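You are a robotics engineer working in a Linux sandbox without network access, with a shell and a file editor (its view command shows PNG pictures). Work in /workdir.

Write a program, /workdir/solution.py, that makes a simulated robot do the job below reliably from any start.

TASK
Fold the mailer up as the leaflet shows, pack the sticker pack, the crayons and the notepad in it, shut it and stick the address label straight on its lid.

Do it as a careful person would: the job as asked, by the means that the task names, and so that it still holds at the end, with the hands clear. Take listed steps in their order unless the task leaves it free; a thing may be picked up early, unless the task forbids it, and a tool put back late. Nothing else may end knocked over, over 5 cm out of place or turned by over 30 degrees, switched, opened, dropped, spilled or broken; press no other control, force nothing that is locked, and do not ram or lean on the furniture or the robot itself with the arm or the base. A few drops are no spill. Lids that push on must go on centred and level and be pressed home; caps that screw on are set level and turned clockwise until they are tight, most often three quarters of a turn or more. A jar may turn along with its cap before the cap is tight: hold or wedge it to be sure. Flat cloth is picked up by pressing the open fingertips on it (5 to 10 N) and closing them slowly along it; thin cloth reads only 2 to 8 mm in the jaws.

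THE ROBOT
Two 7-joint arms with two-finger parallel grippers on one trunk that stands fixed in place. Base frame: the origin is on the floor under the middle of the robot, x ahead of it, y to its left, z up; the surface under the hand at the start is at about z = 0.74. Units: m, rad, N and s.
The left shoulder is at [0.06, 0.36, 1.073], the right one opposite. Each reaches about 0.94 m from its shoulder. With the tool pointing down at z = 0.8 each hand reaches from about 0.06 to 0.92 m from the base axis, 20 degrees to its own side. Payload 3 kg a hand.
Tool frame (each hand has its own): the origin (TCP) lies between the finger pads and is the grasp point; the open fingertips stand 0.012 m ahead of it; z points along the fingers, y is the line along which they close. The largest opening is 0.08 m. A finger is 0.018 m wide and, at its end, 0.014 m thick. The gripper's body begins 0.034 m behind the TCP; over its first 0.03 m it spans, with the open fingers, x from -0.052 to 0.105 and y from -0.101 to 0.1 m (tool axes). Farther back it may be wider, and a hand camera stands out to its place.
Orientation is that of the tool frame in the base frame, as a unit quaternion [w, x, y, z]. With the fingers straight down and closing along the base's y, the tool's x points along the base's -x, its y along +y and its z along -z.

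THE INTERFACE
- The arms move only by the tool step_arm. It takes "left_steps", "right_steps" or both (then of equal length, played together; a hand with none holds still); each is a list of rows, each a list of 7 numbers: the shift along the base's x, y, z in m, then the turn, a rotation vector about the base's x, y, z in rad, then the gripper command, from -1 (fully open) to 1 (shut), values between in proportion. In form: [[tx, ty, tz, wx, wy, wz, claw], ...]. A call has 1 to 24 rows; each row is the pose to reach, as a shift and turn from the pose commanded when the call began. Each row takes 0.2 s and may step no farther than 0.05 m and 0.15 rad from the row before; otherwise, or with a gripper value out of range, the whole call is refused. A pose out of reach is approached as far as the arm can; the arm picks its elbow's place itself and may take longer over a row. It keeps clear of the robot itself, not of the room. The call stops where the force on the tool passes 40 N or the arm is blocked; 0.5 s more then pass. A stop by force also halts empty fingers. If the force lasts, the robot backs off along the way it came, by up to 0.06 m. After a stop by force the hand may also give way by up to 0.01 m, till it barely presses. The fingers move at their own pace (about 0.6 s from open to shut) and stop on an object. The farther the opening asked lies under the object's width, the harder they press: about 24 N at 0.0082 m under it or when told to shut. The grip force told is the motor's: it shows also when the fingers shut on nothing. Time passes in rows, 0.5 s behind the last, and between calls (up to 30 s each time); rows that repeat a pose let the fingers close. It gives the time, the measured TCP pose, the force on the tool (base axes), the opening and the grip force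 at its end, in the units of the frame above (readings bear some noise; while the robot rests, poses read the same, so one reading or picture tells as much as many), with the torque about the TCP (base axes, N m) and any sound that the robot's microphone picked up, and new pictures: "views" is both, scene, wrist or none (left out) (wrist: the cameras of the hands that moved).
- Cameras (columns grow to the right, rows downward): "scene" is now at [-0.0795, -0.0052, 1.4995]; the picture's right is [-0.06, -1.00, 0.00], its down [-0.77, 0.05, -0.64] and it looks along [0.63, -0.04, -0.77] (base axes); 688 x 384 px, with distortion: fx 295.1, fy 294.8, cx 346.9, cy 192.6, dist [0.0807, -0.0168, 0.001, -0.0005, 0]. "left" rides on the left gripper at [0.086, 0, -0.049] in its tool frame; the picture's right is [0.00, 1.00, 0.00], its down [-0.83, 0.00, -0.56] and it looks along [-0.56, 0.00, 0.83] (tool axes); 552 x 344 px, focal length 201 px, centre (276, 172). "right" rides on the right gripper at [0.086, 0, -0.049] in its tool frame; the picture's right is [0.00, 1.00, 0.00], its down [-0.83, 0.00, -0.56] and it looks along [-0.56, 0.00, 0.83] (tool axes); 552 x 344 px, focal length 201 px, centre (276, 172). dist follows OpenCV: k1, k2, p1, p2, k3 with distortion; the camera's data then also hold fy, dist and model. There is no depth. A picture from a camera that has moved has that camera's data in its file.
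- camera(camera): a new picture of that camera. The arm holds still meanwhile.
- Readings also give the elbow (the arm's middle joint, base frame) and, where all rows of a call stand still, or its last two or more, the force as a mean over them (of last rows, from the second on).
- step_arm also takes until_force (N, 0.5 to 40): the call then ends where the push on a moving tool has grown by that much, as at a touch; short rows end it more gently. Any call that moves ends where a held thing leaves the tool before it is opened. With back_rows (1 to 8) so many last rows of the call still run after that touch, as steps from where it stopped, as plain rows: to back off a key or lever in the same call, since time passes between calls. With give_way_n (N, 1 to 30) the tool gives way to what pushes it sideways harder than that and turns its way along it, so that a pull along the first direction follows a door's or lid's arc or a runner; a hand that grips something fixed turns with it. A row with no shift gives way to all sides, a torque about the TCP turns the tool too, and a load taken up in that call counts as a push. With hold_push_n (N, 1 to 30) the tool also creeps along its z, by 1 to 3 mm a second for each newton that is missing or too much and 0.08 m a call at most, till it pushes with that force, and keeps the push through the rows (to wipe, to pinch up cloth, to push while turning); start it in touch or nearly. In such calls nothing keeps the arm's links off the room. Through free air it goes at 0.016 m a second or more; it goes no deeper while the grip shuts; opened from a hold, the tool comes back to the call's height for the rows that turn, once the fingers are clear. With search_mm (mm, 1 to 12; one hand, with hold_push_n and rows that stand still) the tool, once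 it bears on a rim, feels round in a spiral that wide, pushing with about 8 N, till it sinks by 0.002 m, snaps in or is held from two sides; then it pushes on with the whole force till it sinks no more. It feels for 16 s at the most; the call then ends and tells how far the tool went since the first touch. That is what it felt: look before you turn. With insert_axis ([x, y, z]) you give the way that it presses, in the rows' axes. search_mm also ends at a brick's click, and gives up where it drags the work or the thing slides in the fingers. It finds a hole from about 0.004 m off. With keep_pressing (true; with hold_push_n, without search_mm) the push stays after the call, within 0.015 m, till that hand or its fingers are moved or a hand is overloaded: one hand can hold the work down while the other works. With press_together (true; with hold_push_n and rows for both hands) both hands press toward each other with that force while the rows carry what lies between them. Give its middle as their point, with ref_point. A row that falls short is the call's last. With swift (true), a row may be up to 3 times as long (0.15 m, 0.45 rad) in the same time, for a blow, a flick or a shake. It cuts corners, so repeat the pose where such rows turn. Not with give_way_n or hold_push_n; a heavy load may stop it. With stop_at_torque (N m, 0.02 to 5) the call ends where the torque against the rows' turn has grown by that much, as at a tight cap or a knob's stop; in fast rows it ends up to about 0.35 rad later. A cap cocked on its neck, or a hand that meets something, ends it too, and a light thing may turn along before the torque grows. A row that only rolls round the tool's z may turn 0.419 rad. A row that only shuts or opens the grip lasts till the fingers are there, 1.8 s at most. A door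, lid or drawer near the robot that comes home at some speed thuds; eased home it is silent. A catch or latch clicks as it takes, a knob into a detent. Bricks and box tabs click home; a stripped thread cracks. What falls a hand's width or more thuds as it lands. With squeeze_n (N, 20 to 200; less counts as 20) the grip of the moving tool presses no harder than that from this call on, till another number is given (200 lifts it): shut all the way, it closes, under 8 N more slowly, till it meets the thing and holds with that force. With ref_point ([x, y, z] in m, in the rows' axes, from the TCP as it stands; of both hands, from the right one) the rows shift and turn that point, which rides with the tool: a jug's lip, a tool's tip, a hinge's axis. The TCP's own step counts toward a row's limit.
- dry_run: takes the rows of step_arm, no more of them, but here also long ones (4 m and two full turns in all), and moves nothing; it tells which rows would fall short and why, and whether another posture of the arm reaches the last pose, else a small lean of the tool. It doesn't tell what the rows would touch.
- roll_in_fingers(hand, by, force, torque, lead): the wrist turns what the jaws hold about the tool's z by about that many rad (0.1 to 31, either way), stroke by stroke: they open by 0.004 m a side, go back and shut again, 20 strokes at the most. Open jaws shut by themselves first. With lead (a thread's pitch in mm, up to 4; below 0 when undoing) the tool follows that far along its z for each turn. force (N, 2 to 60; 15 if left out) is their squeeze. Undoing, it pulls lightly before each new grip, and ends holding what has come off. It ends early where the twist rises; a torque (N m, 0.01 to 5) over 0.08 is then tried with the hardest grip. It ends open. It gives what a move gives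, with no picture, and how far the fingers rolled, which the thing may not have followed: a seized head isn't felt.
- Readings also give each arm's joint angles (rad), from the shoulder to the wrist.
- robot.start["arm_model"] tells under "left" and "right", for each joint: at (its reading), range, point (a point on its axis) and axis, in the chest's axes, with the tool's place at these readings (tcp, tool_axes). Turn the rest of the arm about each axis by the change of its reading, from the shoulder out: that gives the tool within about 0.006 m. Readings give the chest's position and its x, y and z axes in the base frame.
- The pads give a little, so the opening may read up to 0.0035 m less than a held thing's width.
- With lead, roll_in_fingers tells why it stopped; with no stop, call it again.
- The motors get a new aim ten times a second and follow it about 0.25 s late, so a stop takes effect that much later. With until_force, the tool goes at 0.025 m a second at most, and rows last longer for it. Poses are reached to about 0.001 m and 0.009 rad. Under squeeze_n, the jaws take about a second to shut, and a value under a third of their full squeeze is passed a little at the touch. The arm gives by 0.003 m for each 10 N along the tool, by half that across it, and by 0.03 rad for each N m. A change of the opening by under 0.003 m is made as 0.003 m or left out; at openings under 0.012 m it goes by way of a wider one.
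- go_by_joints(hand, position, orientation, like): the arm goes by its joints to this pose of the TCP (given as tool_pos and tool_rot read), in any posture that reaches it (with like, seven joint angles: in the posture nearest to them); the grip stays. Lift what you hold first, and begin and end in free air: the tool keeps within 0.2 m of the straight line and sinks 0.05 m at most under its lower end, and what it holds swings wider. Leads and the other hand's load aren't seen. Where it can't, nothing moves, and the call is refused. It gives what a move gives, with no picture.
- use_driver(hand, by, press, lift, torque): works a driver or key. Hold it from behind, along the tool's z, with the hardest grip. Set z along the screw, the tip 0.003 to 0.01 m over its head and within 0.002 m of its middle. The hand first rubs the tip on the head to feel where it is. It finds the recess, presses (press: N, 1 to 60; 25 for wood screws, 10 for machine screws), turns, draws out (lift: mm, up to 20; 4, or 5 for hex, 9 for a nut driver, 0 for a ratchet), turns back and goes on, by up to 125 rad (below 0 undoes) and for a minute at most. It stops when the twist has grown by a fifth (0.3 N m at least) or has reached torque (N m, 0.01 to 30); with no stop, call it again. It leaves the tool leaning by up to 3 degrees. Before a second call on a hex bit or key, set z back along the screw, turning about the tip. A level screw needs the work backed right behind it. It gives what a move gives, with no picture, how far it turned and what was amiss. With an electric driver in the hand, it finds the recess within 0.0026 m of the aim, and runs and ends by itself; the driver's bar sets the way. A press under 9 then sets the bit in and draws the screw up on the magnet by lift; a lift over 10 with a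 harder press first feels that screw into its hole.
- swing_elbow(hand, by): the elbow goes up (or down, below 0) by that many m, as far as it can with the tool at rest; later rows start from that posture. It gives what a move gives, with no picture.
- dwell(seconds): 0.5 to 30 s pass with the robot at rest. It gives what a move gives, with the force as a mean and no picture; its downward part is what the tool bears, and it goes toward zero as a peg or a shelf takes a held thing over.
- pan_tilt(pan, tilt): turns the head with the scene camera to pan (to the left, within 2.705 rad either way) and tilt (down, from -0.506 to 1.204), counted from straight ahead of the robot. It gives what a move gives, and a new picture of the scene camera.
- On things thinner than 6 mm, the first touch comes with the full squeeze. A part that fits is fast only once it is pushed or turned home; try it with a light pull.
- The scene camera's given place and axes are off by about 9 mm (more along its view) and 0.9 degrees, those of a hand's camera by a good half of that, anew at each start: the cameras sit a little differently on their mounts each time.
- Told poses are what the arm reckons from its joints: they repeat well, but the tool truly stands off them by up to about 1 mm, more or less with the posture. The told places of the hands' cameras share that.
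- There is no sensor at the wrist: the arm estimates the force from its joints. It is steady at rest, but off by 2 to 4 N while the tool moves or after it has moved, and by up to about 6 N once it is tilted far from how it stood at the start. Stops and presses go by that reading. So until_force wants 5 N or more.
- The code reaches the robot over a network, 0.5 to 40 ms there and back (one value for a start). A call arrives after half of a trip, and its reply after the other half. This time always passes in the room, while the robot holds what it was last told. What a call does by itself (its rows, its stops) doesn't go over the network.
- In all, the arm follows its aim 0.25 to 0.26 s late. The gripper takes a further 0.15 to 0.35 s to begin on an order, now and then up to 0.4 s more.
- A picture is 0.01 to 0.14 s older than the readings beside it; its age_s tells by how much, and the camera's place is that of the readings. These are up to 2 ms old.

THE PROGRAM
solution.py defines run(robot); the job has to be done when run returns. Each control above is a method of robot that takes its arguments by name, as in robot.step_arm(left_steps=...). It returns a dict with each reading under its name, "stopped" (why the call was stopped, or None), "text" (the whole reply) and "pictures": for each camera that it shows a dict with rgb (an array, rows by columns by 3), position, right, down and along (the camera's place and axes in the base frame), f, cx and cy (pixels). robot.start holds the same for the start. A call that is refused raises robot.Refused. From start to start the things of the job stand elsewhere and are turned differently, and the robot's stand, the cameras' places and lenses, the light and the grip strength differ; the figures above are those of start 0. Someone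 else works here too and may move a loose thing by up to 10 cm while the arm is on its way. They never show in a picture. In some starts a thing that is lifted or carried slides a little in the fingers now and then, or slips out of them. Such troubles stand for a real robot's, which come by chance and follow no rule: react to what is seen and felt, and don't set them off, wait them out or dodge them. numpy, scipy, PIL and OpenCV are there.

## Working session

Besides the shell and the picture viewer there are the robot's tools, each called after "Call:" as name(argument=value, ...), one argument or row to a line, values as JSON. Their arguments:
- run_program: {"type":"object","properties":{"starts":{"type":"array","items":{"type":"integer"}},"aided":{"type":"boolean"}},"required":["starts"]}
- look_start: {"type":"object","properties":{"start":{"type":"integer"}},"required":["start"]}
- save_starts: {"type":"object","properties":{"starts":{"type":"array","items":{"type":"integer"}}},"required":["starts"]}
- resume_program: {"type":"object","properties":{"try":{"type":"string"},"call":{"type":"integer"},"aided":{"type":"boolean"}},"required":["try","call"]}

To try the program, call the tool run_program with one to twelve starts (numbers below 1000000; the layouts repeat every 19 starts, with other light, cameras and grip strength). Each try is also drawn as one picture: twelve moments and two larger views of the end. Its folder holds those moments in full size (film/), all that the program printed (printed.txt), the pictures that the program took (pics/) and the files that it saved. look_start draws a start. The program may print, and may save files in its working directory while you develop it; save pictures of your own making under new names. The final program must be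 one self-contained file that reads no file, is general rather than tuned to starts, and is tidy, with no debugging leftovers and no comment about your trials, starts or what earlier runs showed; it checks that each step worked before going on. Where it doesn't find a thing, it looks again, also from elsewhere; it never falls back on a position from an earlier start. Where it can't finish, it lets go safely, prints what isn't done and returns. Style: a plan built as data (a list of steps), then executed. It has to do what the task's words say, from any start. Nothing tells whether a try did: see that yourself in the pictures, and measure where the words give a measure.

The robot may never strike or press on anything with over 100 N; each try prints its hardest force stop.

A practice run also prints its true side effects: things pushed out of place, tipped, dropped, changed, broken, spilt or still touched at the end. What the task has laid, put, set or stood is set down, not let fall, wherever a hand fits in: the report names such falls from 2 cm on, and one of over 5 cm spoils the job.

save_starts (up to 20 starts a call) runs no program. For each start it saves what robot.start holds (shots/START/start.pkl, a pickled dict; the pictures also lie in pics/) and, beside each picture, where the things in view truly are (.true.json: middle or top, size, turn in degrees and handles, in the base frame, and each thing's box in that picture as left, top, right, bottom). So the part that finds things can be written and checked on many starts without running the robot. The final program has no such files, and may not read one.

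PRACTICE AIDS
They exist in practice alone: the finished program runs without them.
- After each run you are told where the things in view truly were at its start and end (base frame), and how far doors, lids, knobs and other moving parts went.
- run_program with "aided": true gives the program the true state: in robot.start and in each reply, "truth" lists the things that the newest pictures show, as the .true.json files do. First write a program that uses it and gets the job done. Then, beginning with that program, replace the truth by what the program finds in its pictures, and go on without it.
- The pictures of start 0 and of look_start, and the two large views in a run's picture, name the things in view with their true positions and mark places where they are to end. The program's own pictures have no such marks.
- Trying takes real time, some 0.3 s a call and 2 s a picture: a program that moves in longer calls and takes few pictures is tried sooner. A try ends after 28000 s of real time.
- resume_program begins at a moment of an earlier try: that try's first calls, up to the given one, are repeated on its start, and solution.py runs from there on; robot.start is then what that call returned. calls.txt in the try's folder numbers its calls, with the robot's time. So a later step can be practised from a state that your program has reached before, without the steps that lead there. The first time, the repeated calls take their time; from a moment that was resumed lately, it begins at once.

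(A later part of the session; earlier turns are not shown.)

```bash
cd /workdir && cat src/c_eyes.py; cat build.sh fl.sh lg.sh crop.py; ls runs | tail -5
```

```text
# ---------------------------------------------------------------- seeing

WOOD = np.array([200.0, 177.0, 128.0])      # the table top in white light
LABEL = np.array([60.0, 85.0])
Item = namedtuple("Item", "size colour")
ITEMS = {
    "sticker pack": Item((50, 100, 17), lambda r, g, b: (b < 0.56 * g) & (r > 0.95 * g) & (r < 1.3 * g)),
    "crayons": Item((46, 98, 18), lambda r, g, b: (r < 0.86 * g - 4) & (b > r) & (b < 1.1 * g)),
    "notepad": Item((50, 76, 16), lambda r, g, b: (b > 1.14 * g + 4) & (b > 1.05 * r) & (r > g + 2)),
}
LOW, OVER_TRAY, OVER_FEEDER = range(3)
MOUNT_SPREAD = np.array([5.0, 5.0, 10.0, 0.5, 0.5, 0.5])     # mm and degrees that a camera may sit off


def white_balance(picture):
    """The gains that give the table its true colour in a picture that mostly shows the table."""
    colours = cv2.blur(np.float32(picture["rgb"]), (5, 5))[::3, ::3].reshape(-1, 3)
    yellowness = colours[:, 1] - colours[:, 2]
    return WOOD / np.median(colours[yellowness >= np.percentile(yellowness, 88)], axis=0)


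class View:
    """A white-balanced picture and its camera. `mount` corrects the camera's told place and axes."""

    def __init__(self, camera, picture, mount, gains):
        self.camera = camera
        self.told_place = np.array(picture["position"], float)
        self.told_axes = Rotation.from_matrix(np.transpose([picture[k] for k in ("right", "down", "along")])).as_matrix()
        self.focal = np.array([picture["f"], picture.get("fy", picture["f"])])
        self.centre = np.array([picture["cx"], picture["cy"]])
        self.lens = np.array(picture.get("dist", np.zeros(5)), float)
        self.remount(mount)
        self.rgb = np.float32(picture["rgb"] * gains)
        self.size = np.array(self.rgb.shape[1::-1])
        self.red, self.green, self.blue = cv2.split(cv2.GaussianBlur(self.rgb, (0, 0), 0.8))
        self.light = (self.red + self.green + self.blue) / 3 + 10
        self.magenta = 0.68 * self.red + 0.32 * self.blue - self.green      # zero on wood and on all greys
        self.pink = np.float32((self.magenta > 0.075 * self.light) & (self.red > self.blue * 0.92)
                               & (0.35 * self.red + 0.65 * self.blue - self.green > 0.035 * self.light))
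        self.wood = np.float32((self.blue < 0.86 * self.green) & (self.blue > 0.45 * self.green)
                               & (self.red > self.green) & (self.light > 55)) * (1 - self.pink)

    def remount(self, mount):
        self.place = self.told_place + self.told_axes @ mount[:3] / 1000
        self.axes = self.told_axes @ cv2.Rodrigues(np.radians(mount[3:]))[0]

    def _distort(self, flat):
        k1, k2, p1, p2, k3 = self.lens
        x, y = flat[..., 0], flat[..., 1]
        r = np.minimum(x * x + y * y, 2.5)
        bulge = 1 + r * (k1 + r * (k2 + r * k3))
        return np.stack([x * bulge + 2 * p1 * x * y + p2 * (r + 2 * x * x), y * bulge + 2 * p2 * x * y + p1 * (r + 2 * y * y)], -1)

    def project(self, points):
        seen = (points - self.place) @ self.axes
        return self.centre + self.focal * self._distort(seen[..., :2] / np.maximum(seen[..., 2:], 1e-4))

    def rays(self, pixels):
        flat = goal = (pixels - self.centre) / self.focal
        for _ in range(6 if self.lens.any() else 0):
            flat = flat + goal - self._distort(flat)
        return np.concatenate([flat, np.ones_like(flat[..., :1])], -1) @ self.axes.T

    def at_height(self, pixels, z):
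        rays = self.rays(np.asarray(pixels, float))
        return self.place + rays * (z - self.place[2]) / np.minimum(rays[..., 2:], -1e-3)

    def shows(self, pixels, margin=0):
        return ((pixels >= margin) & (pixels <= self.size - 1 - margin)).all(-1)

    @staticmethod
    def sample(image, pixels):
        return map_coordinates(image, [pixels[..., 1], pixels[..., 0]], order=1, prefilter=False)


def panels_met(view, frame, placed, pixels):
    """For each pixel, the number of the nearest panel that its ray meets, or -1."""
    eye, rays = frame.local(view.place), view.rays(pixels) @ frame.axes
    nearest, met = np.full(len(rays), np.inf), np.full(len(rays), -1)
    for number, (name, (axes, shift)) in enumerate(placed.items()):
        start, along = (eye - shift) @ axes, rays @ axes
        way = (CARD * (start[2] > CARD / 2) - start[2]) / (along[:, 2] + 1e-12)
        normals, limits = PANELS[name].bounds
        inside = ((start[:2] + way[:, None] * along[:, :2]) @ normals.T <= limits).all(1) & (way > 0) & (way < nearest)
        nearest[inside], met[inside] = way[inside], number
    return met


def place_points(frame, placed, numbers, points):
    """Where points of the flat blank lie in the room, each on the panel with its number."""
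    axes, shifts = (np.array(part) for part in zip(*placed.values()))
    return frame.world(np.einsum("nij,nj->ni", axes[numbers], points) + shifts[numbers])


class Outline:
    """The points of the mailer's rim that stand against the background in a view, and where the view has them."""

    def __init__(self, view, frame, bends, reach):
        self.view, placed = view, fold(bends)
        eye = frame.local(view.place)
        faces = np.array([CARD * ((eye - shift) @ axes[:, 2] > CARD / 2) for axes, shift in placed.values()])
        numbers, points = RIM.numbers, np.column_stack([RIM.points, faces[RIM.numbers]])
        pixels, ahead, beyond = (view.project(place_points(frame, placed, numbers, points + np.pad(step, ((0, 0), (0, 1)))))
                                 for step in (0 * RIM.outward, RIM.outward[:, ::-1] * (1, -1), RIM.outward))
        normals = (ahead - pixels)[:, ::-1] * (1, -1)
        normals /= np.linalg.norm(normals, axis=1, keepdims=True) + 1e-9
        normals *= np.sign(((beyond - pixels) * normals).sum(1, keepdims=True))
        keep = view.shows(pixels, reach + 3)
        keep &= view.sample(view.pink + view.wood, pixels - 3 * normals) > 0.5        # else something hides it
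        for offset, on_card in ((-2.0, True), (1.5, False), (4.0, False)):
            keep &= (panels_met(view, frame, placed, pixels + offset * normals) >= 0) == on_card
        self.numbers, self.points, self.normals = numbers[keep], points[keep], normals[keep]
        self.offsets = self._edge_offsets(pixels[keep], reach)
        self.found = np.isfinite(self.offsets)
        self.goals = pixels[keep] + np.nan_to_num(self.offsets)[:, None] * self.normals

    def _edge_offsets(self, pixels, reach):
        """How far along its normal each point finds the end of the pink; nan where it finds none."""
        view, steps = self.view, np.arange(-reach, reach + 0.1, 0.5)
        def along(image, offset):
            return view.sample(image, pixels[:, None] + (steps + offset)[None, :, None] * self.normals[:, None])
        drop = along(view.magenta, -1) - along(view.magenta, 1)
        edge = (along(view.pink, -2) > 0.5) & (along(view.pink, 2.5) < 0.5) & (drop > 3)
        best = np.clip(np.argmax(drop * edge / (1 + (steps / reach) ** 2), axis=1), 1, len(steps) - 2)
        before, peak, after = (drop[np.arange(len(pixels)), best + k] for k in (-1, 0, 1))
        offsets = steps[best] + 0.25 * np.clip((after - before) / np.maximum(2 * peak - before - after, 1e-3), -2, 2)
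        return np.where(edge.any(1), offsets, np.nan)

    def misses(self, frame, placed):
        pixels = self.view.project(place_points(frame, placed, self.numbers, self.points))
        return ((pixels - self.goals) * self.normals).sum(1)[self.found]


def fit_mailer(views, frame, bends, free=(), mounts=None, reaches=(10, 6, 3, 2)):
    """Fits the mailer's place, the `free` bends and, if given, the cameras' `mounts` to its outline in the views.

    Gives the frame, the bends and the share of the outline that then lies where it should.
    """
    cameras = sorted(mounts or ())
    def state(values):
        for k, camera in enumerate(cameras):
            mounts[camera] = values[3 + len(free):][6 * k:6 * k + 6] * MOUNT_SPREAD
        for view in views if cameras else ():
            view.remount(mounts[view.camera])
        return frame.moved(*values[:3]), {**bends, **{n: float(bends.get(n, 0) + v) for n, v in zip(free, values[3:])}}
    def misses(values):
        moved, bent = state(values)
        placed = fold(bent)
        return np.concatenate([*(outline.misses(moved, placed) for outline in outlines), values * stiffness])
    stiffness = np.array([0.01] * 3 + [0.1] * len(free) + [1.0] * 6 * len(cameras))
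    values = np.zeros(len(stiffness))
    for reach in reaches:
        outlines = [Outline(view, *state(values), reach) for view in views]
        miss = misses(values)
        slopes = np.transpose([(misses(values + 0.01 * unit) - miss) / 0.01 for unit in np.eye(len(values))])
        step = np.zeros(len(values))
        for _ in range(6):
            weights = 1 / (1 + ((miss + slopes @ step) / (0.25 * reach)) ** 2)
            weights[-len(values):] = 1
            step = -np.linalg.solve(slopes.T * weights @ slopes, slopes.T * weights @ miss)
        values = values + step
    hits = np.sum(np.abs(misses(values)[:-len(values)]) < 1.2)
    return (*state(values), hits / max(60, sum(len(outline.found) for outline in outlines)))


def search_mailer(views, near, bends, shift, angle):
    """The frame, up to `shift` mm and `angle` degrees from `near`, at which most of the mailer falls on pink."""
    points = place_points(Frame((0, 0, 0), 0), fold(bends), *SPOTS)
    for shifts, angles in ((span(-shift, shift, 20), span(-angle, angle, 10)), (span(-18, 18, 6), span(-9, 9, 3))):
        offsets = np.array([(dx, dy, 0) for dx in shifts for dy in shifts])
        scores = np.zeros((len(angles), len(offsets)))
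        for k, degrees in enumerate(angles):
            spots = near.moved(0, 0, degrees).world(1000 * points) + offsets[:, None] / 1000
            for view in views:
                pixels = view.project(spots)
                scores[k] += np.where(view.shows(pixels), view.sample(view.pink, pixels), 0.6).sum(1)
        k, j = np.unravel_index(scores.argmax(), scores.shape)
        near = near.moved(*offsets[j, :2], angles[k])
    return near


def gauge_bend(views, frame, bends, name):
    """Of the ways in which a crease may stand, that in which the panels best match the shades of the views."""
    ways = possible_bends(name)
    placings = [fold({**bends, **way}) for way in ways]
    carried = np.flatnonzero([name in lineage(panel) for panel in PANELS])
    rim = np.isin(RIM.numbers, carried)
    costs = np.zeros(len(ways))
    for view in views:
        swept = view.project(np.vstack([place_points(frame, placed, RIM.numbers[rim], np.pad(RIM.points[rim], ((0, 0), (0, 1))))
                                        for placed in placings]))
        low, high = np.clip([swept.min(0) - 4, swept.max(0) + 4], 0, view.size - 1)
        stride = max(1.0, np.sqrt(np.prod(high - low) / 2500))
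        pixels = np.mgrid[low[0]:high[0]:stride, low[1]:high[1]:stride].reshape(2, -1).T
        pink, shade = view.sample(view.pink, pixels) > 0.5, np.log(view.sample(view.light, pixels))
        for k, placed in enumerate(placings):
            met = panels_met(view, frame, placed, pixels)
            on = pink & (met >= 0)
            means = np.bincount(met[on], shade[on], len(PANELS)) / np.maximum(np.bincount(met[on], minlength=len(PANELS)), 1)
            costs[k] += np.sum(pink != (met >= 0)) + np.minimum(((shade[on] - means[met[on]]) / 0.4) ** 2, 1).sum()
    return ways[costs.argmin()]


def stray_share(view, frame, bends):
    """The share of the mailer's visible spots that fall well out on the bare table. Panels seen edge on don't count."""
    spots, lifted = (place_points(frame, fold(bends), SPOTS[0], SPOTS[1] + height * UP) for height in (0, 1000))
    distances = np.linalg.norm(spots - view.place, axis=1)
    facing = np.abs(((lifted - spots) * (spots - view.place)).sum(1)) > 0.25 * distances
    pixels, pixel_size = view.project(spots[facing]), 1000 * distances[facing] / view.focal[0]
    bare = np.sum(view.sample(cv2.distanceTransform(np.uint8(view.wood), cv2.DIST_L2, 3) - 1, pixels) * pixel_size > 3)
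    return bare / max(bare + view.sample(view.pink, pixels).sum(), 30)


def find_table_edge(views, y):
    """The x of the table's front edge near that y, where its bright top ends."""
    xs, ys = np.arange(0.15, 0.55, 0.001), np.linspace(y - 0.3, y + 0.3, 121)
    found = []
    for view in views:
        pixels = view.project(np.stack(np.broadcast_arrays(xs[:, None], ys, TABLE), -1))
        green = view.sample(view.green, pixels)
        usable = view.shows(pixels, 2) & (view.sample(cv2.dilate(view.pink, np.ones((7, 7))), pixels) == 0)
        both = usable[6:] & usable[:-6] & (view.sample(view.wood, pixels)[6:] > 0)
        rise = np.sum((green[6:] - green[:-6]) * both, 1) / np.maximum(both.sum(1), 30)
        if rise.max() > 25:
            near = (np.abs(np.arange(len(rise)) - rise.argmax()) < 5) & (rise > rise.max() / 2)
            found.append(np.average(xs[3:-3][near], weights=rise[near]))
    agreed = [x for x in found if abs(x - np.median(found)) < 0.006]
    return np.mean(agreed) if len(agreed) > len(views) / 2 else None


def item_pixels(view, item):
    """The largest patch of an item's colour."""
    mask = np.uint8(item.colour(view.red, view.green, view.blue) & (view.light > 22))
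    count, patches = cv2.connectedComponents(cv2.dilate(mask, np.ones((3, 3))))
    sizes = np.bincount(patches[mask > 0], minlength=count)
    return np.argwhere((patches == sizes.argmax()) & (mask > 0))[:, ::-1]


def find_item(view, item, floor, tolerance):
    """The frame of the top of a boxed item that lies at the height `floor`, with Y along it; None if it isn't seen."""
    pixels = item_pixels(view, item)
    if len(pixels) < 40:
        return None
    directions = np.array([heading(a)[:2] for a in range(0, 360, 15)]).T
    extents = (pixels @ directions).max(0)
    corners = np.array([(x, y, z) for x in (-0.5, 0.5) for y in (-0.5, 0.5) for z in (-1, 0)]) * item.size
    middle = Frame(view.at_height(pixels.mean(0), floor + item.size[2] / 1000), 0)
    def misses(values):
        miss = (view.project(middle.moved(*values).world(corners)) @ directions).max(0) - extents
        return miss - np.clip(np.median(miss), -1, 2)       # blur thins or thickens a patch all round
    best = min((least_squares(misses, (0, 0, yaw), loss="soft_l1", max_nfev=20) for yaw in (-60, 0, 60)), key=lambda fit: fit.cost)
    millimetres = np.abs(best.fun).mean() * 1000 * np.linalg.norm(middle.origin - view.place) / view.focal[0]
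    return middle.moved(*best.x) if millimetres < tolerance else None


def find_label(view, plane, reach):
    """The frame of the label within `reach` mm of the origin of the level frame `plane`, or None.

    Its Y runs along the label, away from the robot.
    """
    steps = np.arange(-reach, reach + 1.0)
    pixels = view.project(plane.world(np.stack(np.broadcast_arrays(steps, steps[:, None], 0.0), -1)))
    whiteness = view.sample(np.minimum(view.green, 4 * view.blue - 3 * view.green), pixels)
    white = cv2.morphologyEx(np.uint8(whiteness > 135), cv2.MORPH_CLOSE, np.ones((5, 5)))
    cv2.drawContours(white, cv2.findContours(white, cv2.RETR_EXTERNAL, cv2.CHAIN_APPROX_SIMPLE)[0], -1, 1, cv2.FILLED)
    solid = cv2.morphologyEx(white, cv2.MORPH_OPEN, cv2.getStructuringElement(cv2.MORPH_ELLIPSE, (25, 25)))
    for contour in cv2.findContours(solid, cv2.RETR_EXTERNAL, cv2.CHAIN_APPROX_NONE)[0]:
        middle, size, angle = cv2.minAreaRect(contour)
        if np.abs(np.sort(size) - LABEL).max() < 8 and cv2.contourArea(contour) > 0.85 * np.prod(size):
            outline = contour[:, 0] - float(reach)
            def misses(values):
                return (np.abs((outline - values[:2]) @ turn(UP, values[2])[:2, :2]) - values[3:] / 2).max(1)
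            guess = (middle[0] - reach, middle[1] - reach, angle + 90 * (size[0] > size[1]), *LABEL)
            x, y, yaw = least_squares(misses, guess, loss="cauchy", f_scale=0.7).x[:3]
            return Frame(plane.world((x, y, 0)), wrap(plane.yaw + yaw + 90, 180) - 90)
    return None


class Room:
    """How far each place on the table is from the things that stand on it."""
    CELL = 0.004
    CORNER = np.array([0.15, -0.8])

    def __init__(self, views, edge, tray, label):
        cells = self.CORNER + self.CELL * np.stack(np.mgrid[:230, :400], -1)
        points = np.concatenate([cells, np.full_like(cells[..., :1], TABLE)], -1)
        bare = np.any([view.sample(view.wood + view.pink, view.project(points)) > 0.5 for view in views], axis=0)
        bare = cv2.morphologyEx(np.uint8(bare | (cells[..., 0] < edge + 0.015)), cv2.MORPH_CLOSE, np.ones((3, 3)))
        bare = cv2.morphologyEx(bare, cv2.MORPH_OPEN, np.ones((7, 7))) > 0
        from_tray, from_label = (np.linalg.norm(cells - place[:2], axis=-1) for place in (tray, label))
        frees = np.logical_or.accumulate([bare & (from_tray > 0.075) & (from_label > 0.055), from_tray < 0.175, from_label < 0.14])
        self.gaps = [1000 * self.CELL * (distance_transform_edt(free) - distance_transform_edt(~free)) for free in frees]

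    def gap(self, points, level):
        """Millimetres from each point (x, y) to the nearest thing that reaches up to that level."""
        cells = np.moveaxis((points - self.CORNER) / self.CELL, -1, 0)
        return map_coordinates(self.gaps[level], cells, order=0, mode="nearest")
#!/bin/bash
# build.sh                      -> final program
# build.sh 'python args' [state.pkl] -> practice build: practise(robot, args)
cd /workdir; cat src/[a-f]_*.py > solution.py
if [ -n "$1" ]; then
  python3 - "$1" "$2" <<'PY'
import sys,re,base64
src=open('solution.py').read()
h=open('harness.py').read()
# let the plan's steps dispatch to the logging subclass
src=src.replace("return lambda job: method(job, *arguments)","return lambda job: getattr(job, method.__name__)(*arguments)").replace(", Job.locate)",", call(Job.locate))")
st=repr(base64.b64encode(open(sys.argv[2],'rb').read()).decode()) if sys.argv[2] else 'None'
extra=open('probe.py').read() if 'plan=' in sys.argv[1] else ''
open('solution.py','w').write(src+h+extra+f"\nSTATE={st}\ndef run(robot):\n    practise(robot,state=STATE,{sys.argv[1]})\n")
if sys.argv[2]:
    import pickle,zlib; print('resume at call',pickle.loads(zlib.decompress(open(sys.argv[2],'rb').read()))['n'])
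PY
fi
python3 -m py_compile solution.py && wc -l solution.py
#!/bin/bash
# fl.sh rundir [fromstep] [width]: full log, compact
sed -n "/^== ${2:-13} /,\$p" /workdir/runs/$1*/full.txt | grep -v '^      q' | sed -E 's/ (cray|note|stic)\[[^]]*\]//g; s/ [LR](IWn|WT)=[0-9]+//g; s/ \(the readin.*//' | awk '/^      #/{sub(/^ +# [0-9]+/,""); if($0!=last) printf "  ##%s",$0; last=$0; next}{printf "\n%s",$0}' | cut -c1-${3:-230}; echo
#!/bin/bash
# lg.sh run [fromstep] : summary logs of all starts of a run
for d in /workdir/runs/$1*; do echo "#### $(basename $d)"; sed -n "/^== ${2:-0} /,\$p" $d/log.txt | grep -v '^  File\|^    \|^Trace' | sed 's/ (the readin.*//; s/the force on the tool passed its limit/force/; s/a move was stopped: //; s/The microphone picked up//' | cut -c1-${3:-200}; done
"""crop.py run first last cams cols [x y w h scale]"""
import sys,glob,os,cv2,numpy as np
run=glob.glob(f'/workdir/runs/{sys.argv[1]}*')[0]; a,b=map(int,sys.argv[2:4]); cams=sys.argv[4].split(','); cols=int(sys.argv[5])
box=list(map(float,sys.argv[6:11])) or [250,110,200,170,2]
calls=[int(l.split()[0]) for l in open(run+'/calls.txt') if l.split()[-1] in('camera','pan_tilt')]
files=[f for f in sorted(glob.glob(run+'/pics/*.png'),key=lambda f:int(os.path.basename(f).split('_')[0])) if not os.path.basename(f).startswith('000')]
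ims=[]; x,y,w,h=map(int,box[:4]); W,H=int(w*box[4]),int(h*box[4])
for n,f in zip(calls[::-1],files[::-1]):
    c=os.path.basename(f)[:-4].split('_')[1]
    if a<=n<=b and c in cams:
        im=cv2.imread(f); im=im[y:y+h,x:x+w] if c=='scene' else im[::-1,::-1]
        im=np.ascontiguousarray(cv2.resize(im,(W,H),interpolation=cv2.INTER_CUBIC)); cv2.putText(im,f'{n}',(3,16),0,.6,(0,0,255),2); ims.insert(0,im)
while len(ims)%cols: ims.append(np.zeros_like(ims[0]))
cv2.imwrite('/workdir/tmp/a.png',np.vstack([np.hstack(ims[i:i+cols]) for i in range(0,len(ims),cols)]))
056_start0
056_start1
056_start11
056_start14
057_start0
```

```bash
cd /workdir && cat harness.py; ls; ls runs/057_start0; ./fl.sh 057 13 200 | head -70
```

```text
# ================================================================ PRACTICE HARNESS
import pickle, zlib, base64, time, traceback
_f=lambda v:','.join(f'{x:.0f}' for x in v)
_ab=lambda n:''.join(w[0] for w in n.split()).upper()+('n' if 'inner' in n else '')
class Counting:
    def __init__(s,robot,job,n): s._r=robot; s.n=n; s._job=job; s.start=robot.start; s.Refused=robot.Refused
    def __getattr__(s,k):
        f=getattr(s._r,k)
        def g(**a):
            try: r=f(**a)
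            except s._r.Refused as e: s._job.log('REFUSED',k,str(e)[:300]); raise
            s.n+=1; s._job.logcall(k,a,r); return r
        return g
class Logged(Job):
    soft=True; watch={}; stepno=0; busy=False
    KEEP=('gains','unsure','mounts','bends','edge','items','label','mailer','holder','lean','loads')
    def __init__(s,robot,state=None):
        s.logf=open('log.txt','w'); s.fullf=open('full.txt','w'); s.T={}; s.fresh={}; s.t=0
        st=pickle.loads(zlib.decompress(base64.b64decode(state))) if state else None
        c=Counting(robot,s,st['n'] if st else 0)
        if st: c.start={**st['start'],**{k:v for k,v in robot.start.items()}}
        Job.__init__(s,c)
        if st:
            un=lambda v:Frame(*v[1:]) if isinstance(v,tuple) and len(v) and isinstance(v[0],str) and v[0]=='F' else Pose(*v[1:]) if isinstance(v,tuple) and len(v) and isinstance(v[0],str) and v[0]=='P' else {k:un(x) for k,x in v.items()} if isinstance(v,dict) else tuple(map(un,v)) if isinstance(v,tuple) else v
            for k,v in st['job'].items(): setattr(s,k,un(v))
            s.arms.aim=un(st['aim']); s.room=Room.__new__(Room); s.room.gaps=[g.astype(float) for g in st['gaps']]
    def dump(s,name):
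        pk=lambda v:('F',v.origin.tolist(),v.yaw,v.side) if isinstance(v,Frame) else ('P',*v) if isinstance(v,Pose) else {k:pk(x) for k,x in v.items()} if isinstance(v,dict) else tuple(map(pk,v)) if isinstance(v,tuple) else v
        if s.room: open(name,'wb').write(zlib.compress(pickle.dumps(dict(n=s.robot.n,job={k:pk(getattr(s,k)) for k in s.KEEP if hasattr(s,k)},aim=pk(s.arms.aim),gaps=[np.clip(g,-120,120).astype(np.int8) for g in s.room.gaps],start={k:v for k,v in s.robot.start.items() if k not in('pictures','truth')}))))
    def log(s,*a): print(*a,file=s.logf,flush=True); print(*a,file=s.fullf,flush=True)
    def state(s,r):
        m=s.mailer; o=[]
        for h in HANDS:
            ax=Rotation.from_quat(np.roll(r[h+'_tool_rot'],-1)).as_matrix()
            o.append(f"{h[0]} {_f(m.local(np.array(r[h+'_tool_pos'])+ax[:,2]*.012))} F {_f(np.array(r[h+'_wrist_force'])@m.axes)} o{1000*r[h+'_opening']:.1f}"+(f" g{r[h+'_grip_force']:.0f}" if r[h+'_grip_force']>2 else ''))
        return ' | '.join(o)
    def logcall(s,k,a,r):
        T=r.get('truth') or []
        if isinstance(T,dict): T=T.get('things',T)
        if k=='camera':
            for t in T: s.T[t['name']]=s.fresh[t['name']]=t
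        if k in('camera','dry_run') or 'left_tool_pos' not in r: return
        s.t=r['time']; t=r.get('text','')
        extra=[l for l in t.split('\n') if l.strip() and not l.startswith(('time','left_','right_','chest','head pan','stopped','stops so far')) and 'joints allow' not in l and 'icture' not in l]
        if k in('swing_elbow','go_by_joints','pan_tilt'): extra=[]
        fr=sys._getframe(2); names=[]
        while fr and len(names)<2:
            if 'Job' in fr.f_code.co_qualname or 'Bench' in fr.f_code.co_qualname: names.append(f'{fr.f_code.co_name}:{fr.f_lineno}')
            fr=fr.f_back
        line=f"{s.robot.n} t={s.t:.0f} {'' if k=='step_arm' else k+' '}{names[0] if names else ''} {s.state(r)} {(r.get('stopped') or '')[:90]} {' '.join(extra)[:160]}"
        big=max(np.linalg.norm(r[h+'_wrist_force']) for h in HANDS)>30
        if extra or r.get('stopped') or big: s.log(line)
        else: print(line,file=s.fullf,flush=True)
        print('      q',*[np.round(r[h+'_joint angles'],1) for h in HANDS],file=s.fullf)
        if k=='step_arm' and not s.busy and (cams:=next((s.watch[w] for w in (s.stepno,*[n.split(':')[0] for n in names]) if w in s.watch),None)):
            s.busy=True; s.fresh={}
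            for c in cams: s.robot.camera(camera=c)
            print('      #',s.robot.n,s.truth(),file=s.fullf,flush=True); s.busy=False
    def truth(s):
        o=[]; F=s.mailer
        if 'mailer' in s.fresh:
            m=s.fresh['mailer']; F=Frame([*m['centre'][:2],.74],m['yaw']); o.append(f"M[{_f(s.mailer.local(m['centre']))} y{wrap(m['yaw']-s.mailer.yaw):.1f} t{m['tilt']}]")
        if 'mailer back wall' not in s.fresh:
            for n in ('mailer lid','mailer left back ear','mailer right back ear'):
                if n in s.fresh and 'pivot' in s.fresh[n]:
                    p=F.local(s.fresh[n]['pivot']); o.append(f"bw~{np.degrees(np.arctan2(p[2]-1.5,p[1]-59)):.0f}"); break
        for n,t in sorted(s.fresh.items()):
            if 'now' in t and abs(t['now'])>2 and not (s.stepno>8 and abs(t['now']-90)<4 and 'lid' not in n and 'tuck' not in n): o.append(f"{_ab(n[7:])}={t['now']:.0f}")
            elif n in (*ITEMS,'address label') and 'centre' in t and (np.abs(F.local(t['centre'])[:2])<(130,100)).all(): o.append(f"{n[:4]}[{_f(F.local(t['centre']))} y{wrap(t.get('yaw',0)-F.yaw,180):.0f} t{t.get('tilt')}]")
        return ' '.join(o)
    def look(s,*c): s.fresh={}; return Job.look(s,*c)
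    def _match(s,*a):
        r=Job._match(s,*a); s.shares.append(round(float(r[2]),2)); return r
    def locate(s,*g):
        s.shares=[]
        try: Job.locate(s,*g)
        except Trouble as e:
            s.log('  LOCATE FAILED',e,s.shares,s.truth())
            if not(s.soft and 'mailer' in s.fresh and 'clearly' in str(e)): raise
            m=s.fresh['mailer']; s.mailer=Frame([*m['centre'][:2],.74],m['yaw']); s.bends.update({n[7:]:t['now'] for n,t in s.fresh.items() if 'now' in t})
        s.log(f"  #{s.robot.n} t={s.t:.0f} at {s.mailer.origin[0]:.3f},{s.mailer.origin[1]:.3f},{wrap(s.mailer.yaw+90):.0f} {s.shares}",' '.join(f'{_ab(n)}:{s.bends[n]:.0f}' for n in dict.fromkeys([*g,'back wall','lid','base']) if s.bends.get(n)),'||',s.truth())
    def require(s,names):
        try: Job.require(s,names)
        except Trouble as e:
            tr=[s.fresh.get('mailer '+n,{}).get('now') for n in names]
            if not(s.soft and 'only' in str(e) and all(v is not None and v>=least for v,least in zip(tr,names.values()))): raise
            s.log('  FALSE ALARM',e); s.bends.update(zip(names,tr))
    def require_packed(s,name):
        try: Job.require_packed(s,name)
        except Trouble as e:
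            t=s.fresh.get(name)
            if not(s.soft and 'in the box' in str(e) and t and (np.abs(s.mailer.local(t['centre'])[:2])<(75,45)).all()): raise
            s.log('  FALSE ALARM',e); s.arms.go("left", s.item_grip(s.mailer, (-260, -50, 120), WIDEST)); s.locate()
    def seek_item(s,name,views=()):
        Job.seek_item(s,name,views); t=s.T.get(name)
        if t and s.stepno: s.log(f"  {name} err {_f(s.items[name].local(t['centre']))} y{wrap(t['yaw']-90-s.items[name].yaw,180):.0f}")
    def seek_label(s,views=()):
        Job.seek_label(s,views); t=s.T.get('address label')
        if t: s.log(f"  label err {np.round(s.label.local(t['centre']),1)} y{wrap(t['yaw']-s.label.yaw,180):.1f}")
import sys
def practise(robot,first=0,last=99,state=None,watch={},soft=True,tries=2,plan=None):
    global TRIES
    TRIES=tries; job=Logged(robot,state); job.watch=watch; job.soft=soft
    def marked(k,step):
        def action(j):
            j.stepno=k; j.log(f'== {k} {step.what} (call {j.robot.n}, t={j.t:.0f}{", AGAIN" if j.attempt else ""})')
            if not j.attempt: j.dump(f'state{k:02d}.pkl')
            guard(step.action,j)
        def guard(f,j):
            try: f(j)
            except Trouble as e: j.log('  TROUBLE',e); raise
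        def check(j):
            if step.check:
                j.dump(f'state{k:02d}c.pkl'); guard(step.check,j)
        return step._replace(action=action,check=check)
    try: undone=execute(job,[marked(k,p) for k,p in enumerate(plan or PLAN)][first:last+1])
    except Exception: job.log(traceback.format_exc()); raise
    job.log('END',f'call {job.robot.n} t={job.t:.0f}',[u.what for u in undone][:1]); job.dump('stateEND.pkl')
    return job
__pycache__
build.sh
crop.py
dev.py
ed.py
edge_probe.py
fl.sh
harness.py
lg.sh
model.py
offline.py
pics
rr.sh
runs
shots
show.py
solution.py
src
start0
tmp
tools_montage.py
viz.py
vt.py
calls.txt
film
film.png
full.txt
log.txt
pics
printed.txt
solution.py
state13.pkl
state13c.pkl
stateEND.pkl

== 13 tuck the lid's wings in (call 377, t=0)
378 t=518 approach:803 l -284,-13,192 F -1,-0,-1 o69.1 | r 283,-16,192 F -0,-1,2 o69.1    ## M[-0,0,1 y-0.4 t0] bw~90
380 t=520 approach:803 l -237,20,184 F -1,-1,-2 o58.0 | r 236,20,184 F -0,-2,1 o58.0  
382 t=520 approach:803 l -205,44,178 F 1,-0,-0 o49.9 | r 205,45,178 F -0,-1,-0 o49.9  
387 t=522 tuck_wings:1253 l -116,43,138 F -1,1,-1 o49.9 | r 115,44,139 F -2,-1,-0 o49.9    ## M[-0,0,1 y-0.4 t0] bw~90 L=8
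389 t=525 move:1250 l -115,56,135 F -2,-1,-1 o2.8 g24 | r 115,57,135 F -0,-1,0 o2.8 g24    ## M[-0,-3,1 y-0.4 t0] bw~89
391 t=527 move:1250 l -113,44,135 F -3,-1,1 o2.8 g24 | r 112,45,136 F 2,1,4 o2.8 g24    ## M[-1,-3,2 y-0.4 t0] bw~90 LLW=25 RLW=24
393 t=528 move:1250 l -109,38,135 F -1,1,1 o2.8 g24 | r 108,39,135 F 1,3,5 o2.8 g24    ## M[-1,-3,2 y-0.4 t0] bw~90 LLW=40 RLW=39
395 t=530 move:1250 l -100,31,135 F -3,2,0 o2.8 g24 | r 108,38,135 F -0,2,4 o2.8 g24    ## M[-1,-3,2 y-0.4 t0] bw~89 LLW=64 RLW=39
397 t=531 move:1250 l -94,28,135 F -2,-1,1 o2.8 g24 | r 108,38,135 F -0,1,5 o2.8 g23    ## M[-1,-3,2 y-0.4 t0] bw~89 LLW=76 RLW=39
399 t=532 swing_elbow move:1250 l -94,29,135 F -2,-1,1 o2.8 g24 | r 108,38,135 F 0,1,1 o2.8 g24  
400 t=534 move:1250 l -91,27,135 F -3,-0,1 o9.6 | r 109,39,135 F 2,0,1 o2.8 g24    ## M[-0,-3,2 y-0.4 t0] bw~89 LLW=76 RLW=39
402 t=535 move:1250 l -85,21,134 F -4,1,0 o30.4 | r 109,39,135 F 3,-0,1 o2.8 g24    ## M[-0,-4,2 y0.6 t0] bw~89 LLW=77 RLW=40
404 t=537 move:1250 l -86,14,134 F -5,0,0 o42.2 | r 109,39,135 F 4,0,0 o2.8 g24    ## M[-0,-3,2 y-0.4 t0] bw~90 LLW=85 RLW=40
406 t=538 move:1250 l -89,12,133 F -2,-1,-1 o46.2 | r 109,39,135 F 3,1,1 o2.8 g24    ## M[-6,6,2 y-6.4 t0] bw~90 LLW=100 RLW=34
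408 t=541 swing_elbow move:1250 l -89,12,133 F -1,-0,0 o46.2 | r 109,39,135 F 2,1,2 o2.8 g24  
409 t=542 move:1250 l -89,12,133 F -1,0,-1 o46.2 | r 99,31,135 F 2,2,2 o2.8 g23    ## M[-11,15,2 y-11.4 t0] bw~89 LLW=101 RLW=52
411 t=543 move:1250 l -89,12,133 F -1,1,-1 o46.2 | r 94,29,135 F 4,2,3 o2.8 g24    ## M[-11,16,2 y-12.4 t0] bw~90 LLW=101 RLW=64
413 t=544 swing_elbow move:1250 l -89,12,133 F -2,-1,0 o46.2 | r 94,29,135 F 2,2,4 o2.8 g24  
414 t=546 move:1250 l -89,12,133 F -1,0,-1 o46.2 | r 90,29,134 F 4,1,1 o9.9    ## M[-14,17,1 y-13.4 t0] bw~89 LLW=104 L=3 RLW=59
416 t=548 move:1250 l -89,12,133 F -1,-0,-2 o46.2 | r 83,21,134 F 2,1,2 o30.4    ## M[-17,18,2 y-16.4 t0] bw~90 LLW=108 L=6 RLW=38
418 t=550 move:1250 l -89,12,133 F 0,0,-0 o46.2 | r 84,14,133 F -1,-0,1 o41.8    ## M[-13,16,1 y-19.4 t0] bw~90 LLW=102 L=7 RLW=32
420 t=551 move:1250 l -89,12,133 F -1,-1,0 o46.2 | r 88,13,133 F 1,-1,2 o45.0    ## M[-16,16,1 y-19.4 t0] bw~90 LLW=106 L=7 RLW=32
422 t=554 swing_elbow move:1250 l -89,12,133 F -1,-0,-1 o46.2 | r 88,13,133 F 1,-1,0 o45.0  
423 t=559 move:1250 l -89,-43,78 F 1,0,-0 o46.2 | r 89,-43,79 F -1,-0,2 o45.0    ## M[-14,-16,1 y-35.4 t0] bw~91 LLW=60 L=12 RLW=32
425 t=561 swing_elbow move:1250 l -88,-43,79 F 0,-0,-1 o46.2 | r 89,-43,79 F -2,-0,2 o45.0  
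426 t=563 tuck_wings:1265 l -134,-44,148 F -1,-2,-1 o46.2 | r 133,-43,149 F -1,-2,1 o45.0    ## M[-16,-15,1 y-35.4 t0] bw~92 LLW=60 L=10 RLW=30
428 t=566 go_by_joints retire:720 l -380,-48,250 F -1,1,1 o46.2 | r 133,-43,149 F -0,-2,1 o45.0  
429 t=570 go_by_joints retire:720 l -380,-48,250 F -2,2,-1 o46.2 | r 379,-52,250 F -0,2,0 o45.0  
430 t=571 retire:722 l -331,-49,200 F -0,-1,-0 o80.0 | r 330,-52,200 F 1,2,1 o79.7    ## M[-16,-15,1 y-35.4 t0] LLW=60 RLW=30
  #434 t=571 at 0.460,0.016,-35 [0.21, 0.91] L:12 LLW:60 RLW:29 BW:90 || M[0,-0,1 y0.0 t0] LLW=60 RLW=30
  TROUBLE the lid stands at only 12 degrees
END call 434 t=571 ["tuck the lid's wings in"]
```

```bash
cd /workdir && python3 crop.py 057 380 430 scene 4 280 110 150 140 2.6; ls start0/pics; ls shots | head -3; ls tmp | head -50
```

```text
000_left.json
000_left.png
000_right.json
000_right.png
000_scene.json
000_scene.png
0
1
10
a.png
all.sh
b.png
d_ops_old.py
e.py
foot.pkl
foot.py
lay.py
m1.png
m2.png
mean.npy
mounts.pkl
o1.py
o2.py
o_a.txt
o_b.txt
outline.py
p.py
plan.py
post.py
post2.py
post3.py
s.py
s1.py
s2.py
t.py
t2.py
t3.py
t4.py
t5.py
t6.py
t7.py
tr.py
w1.py
wall.py
```

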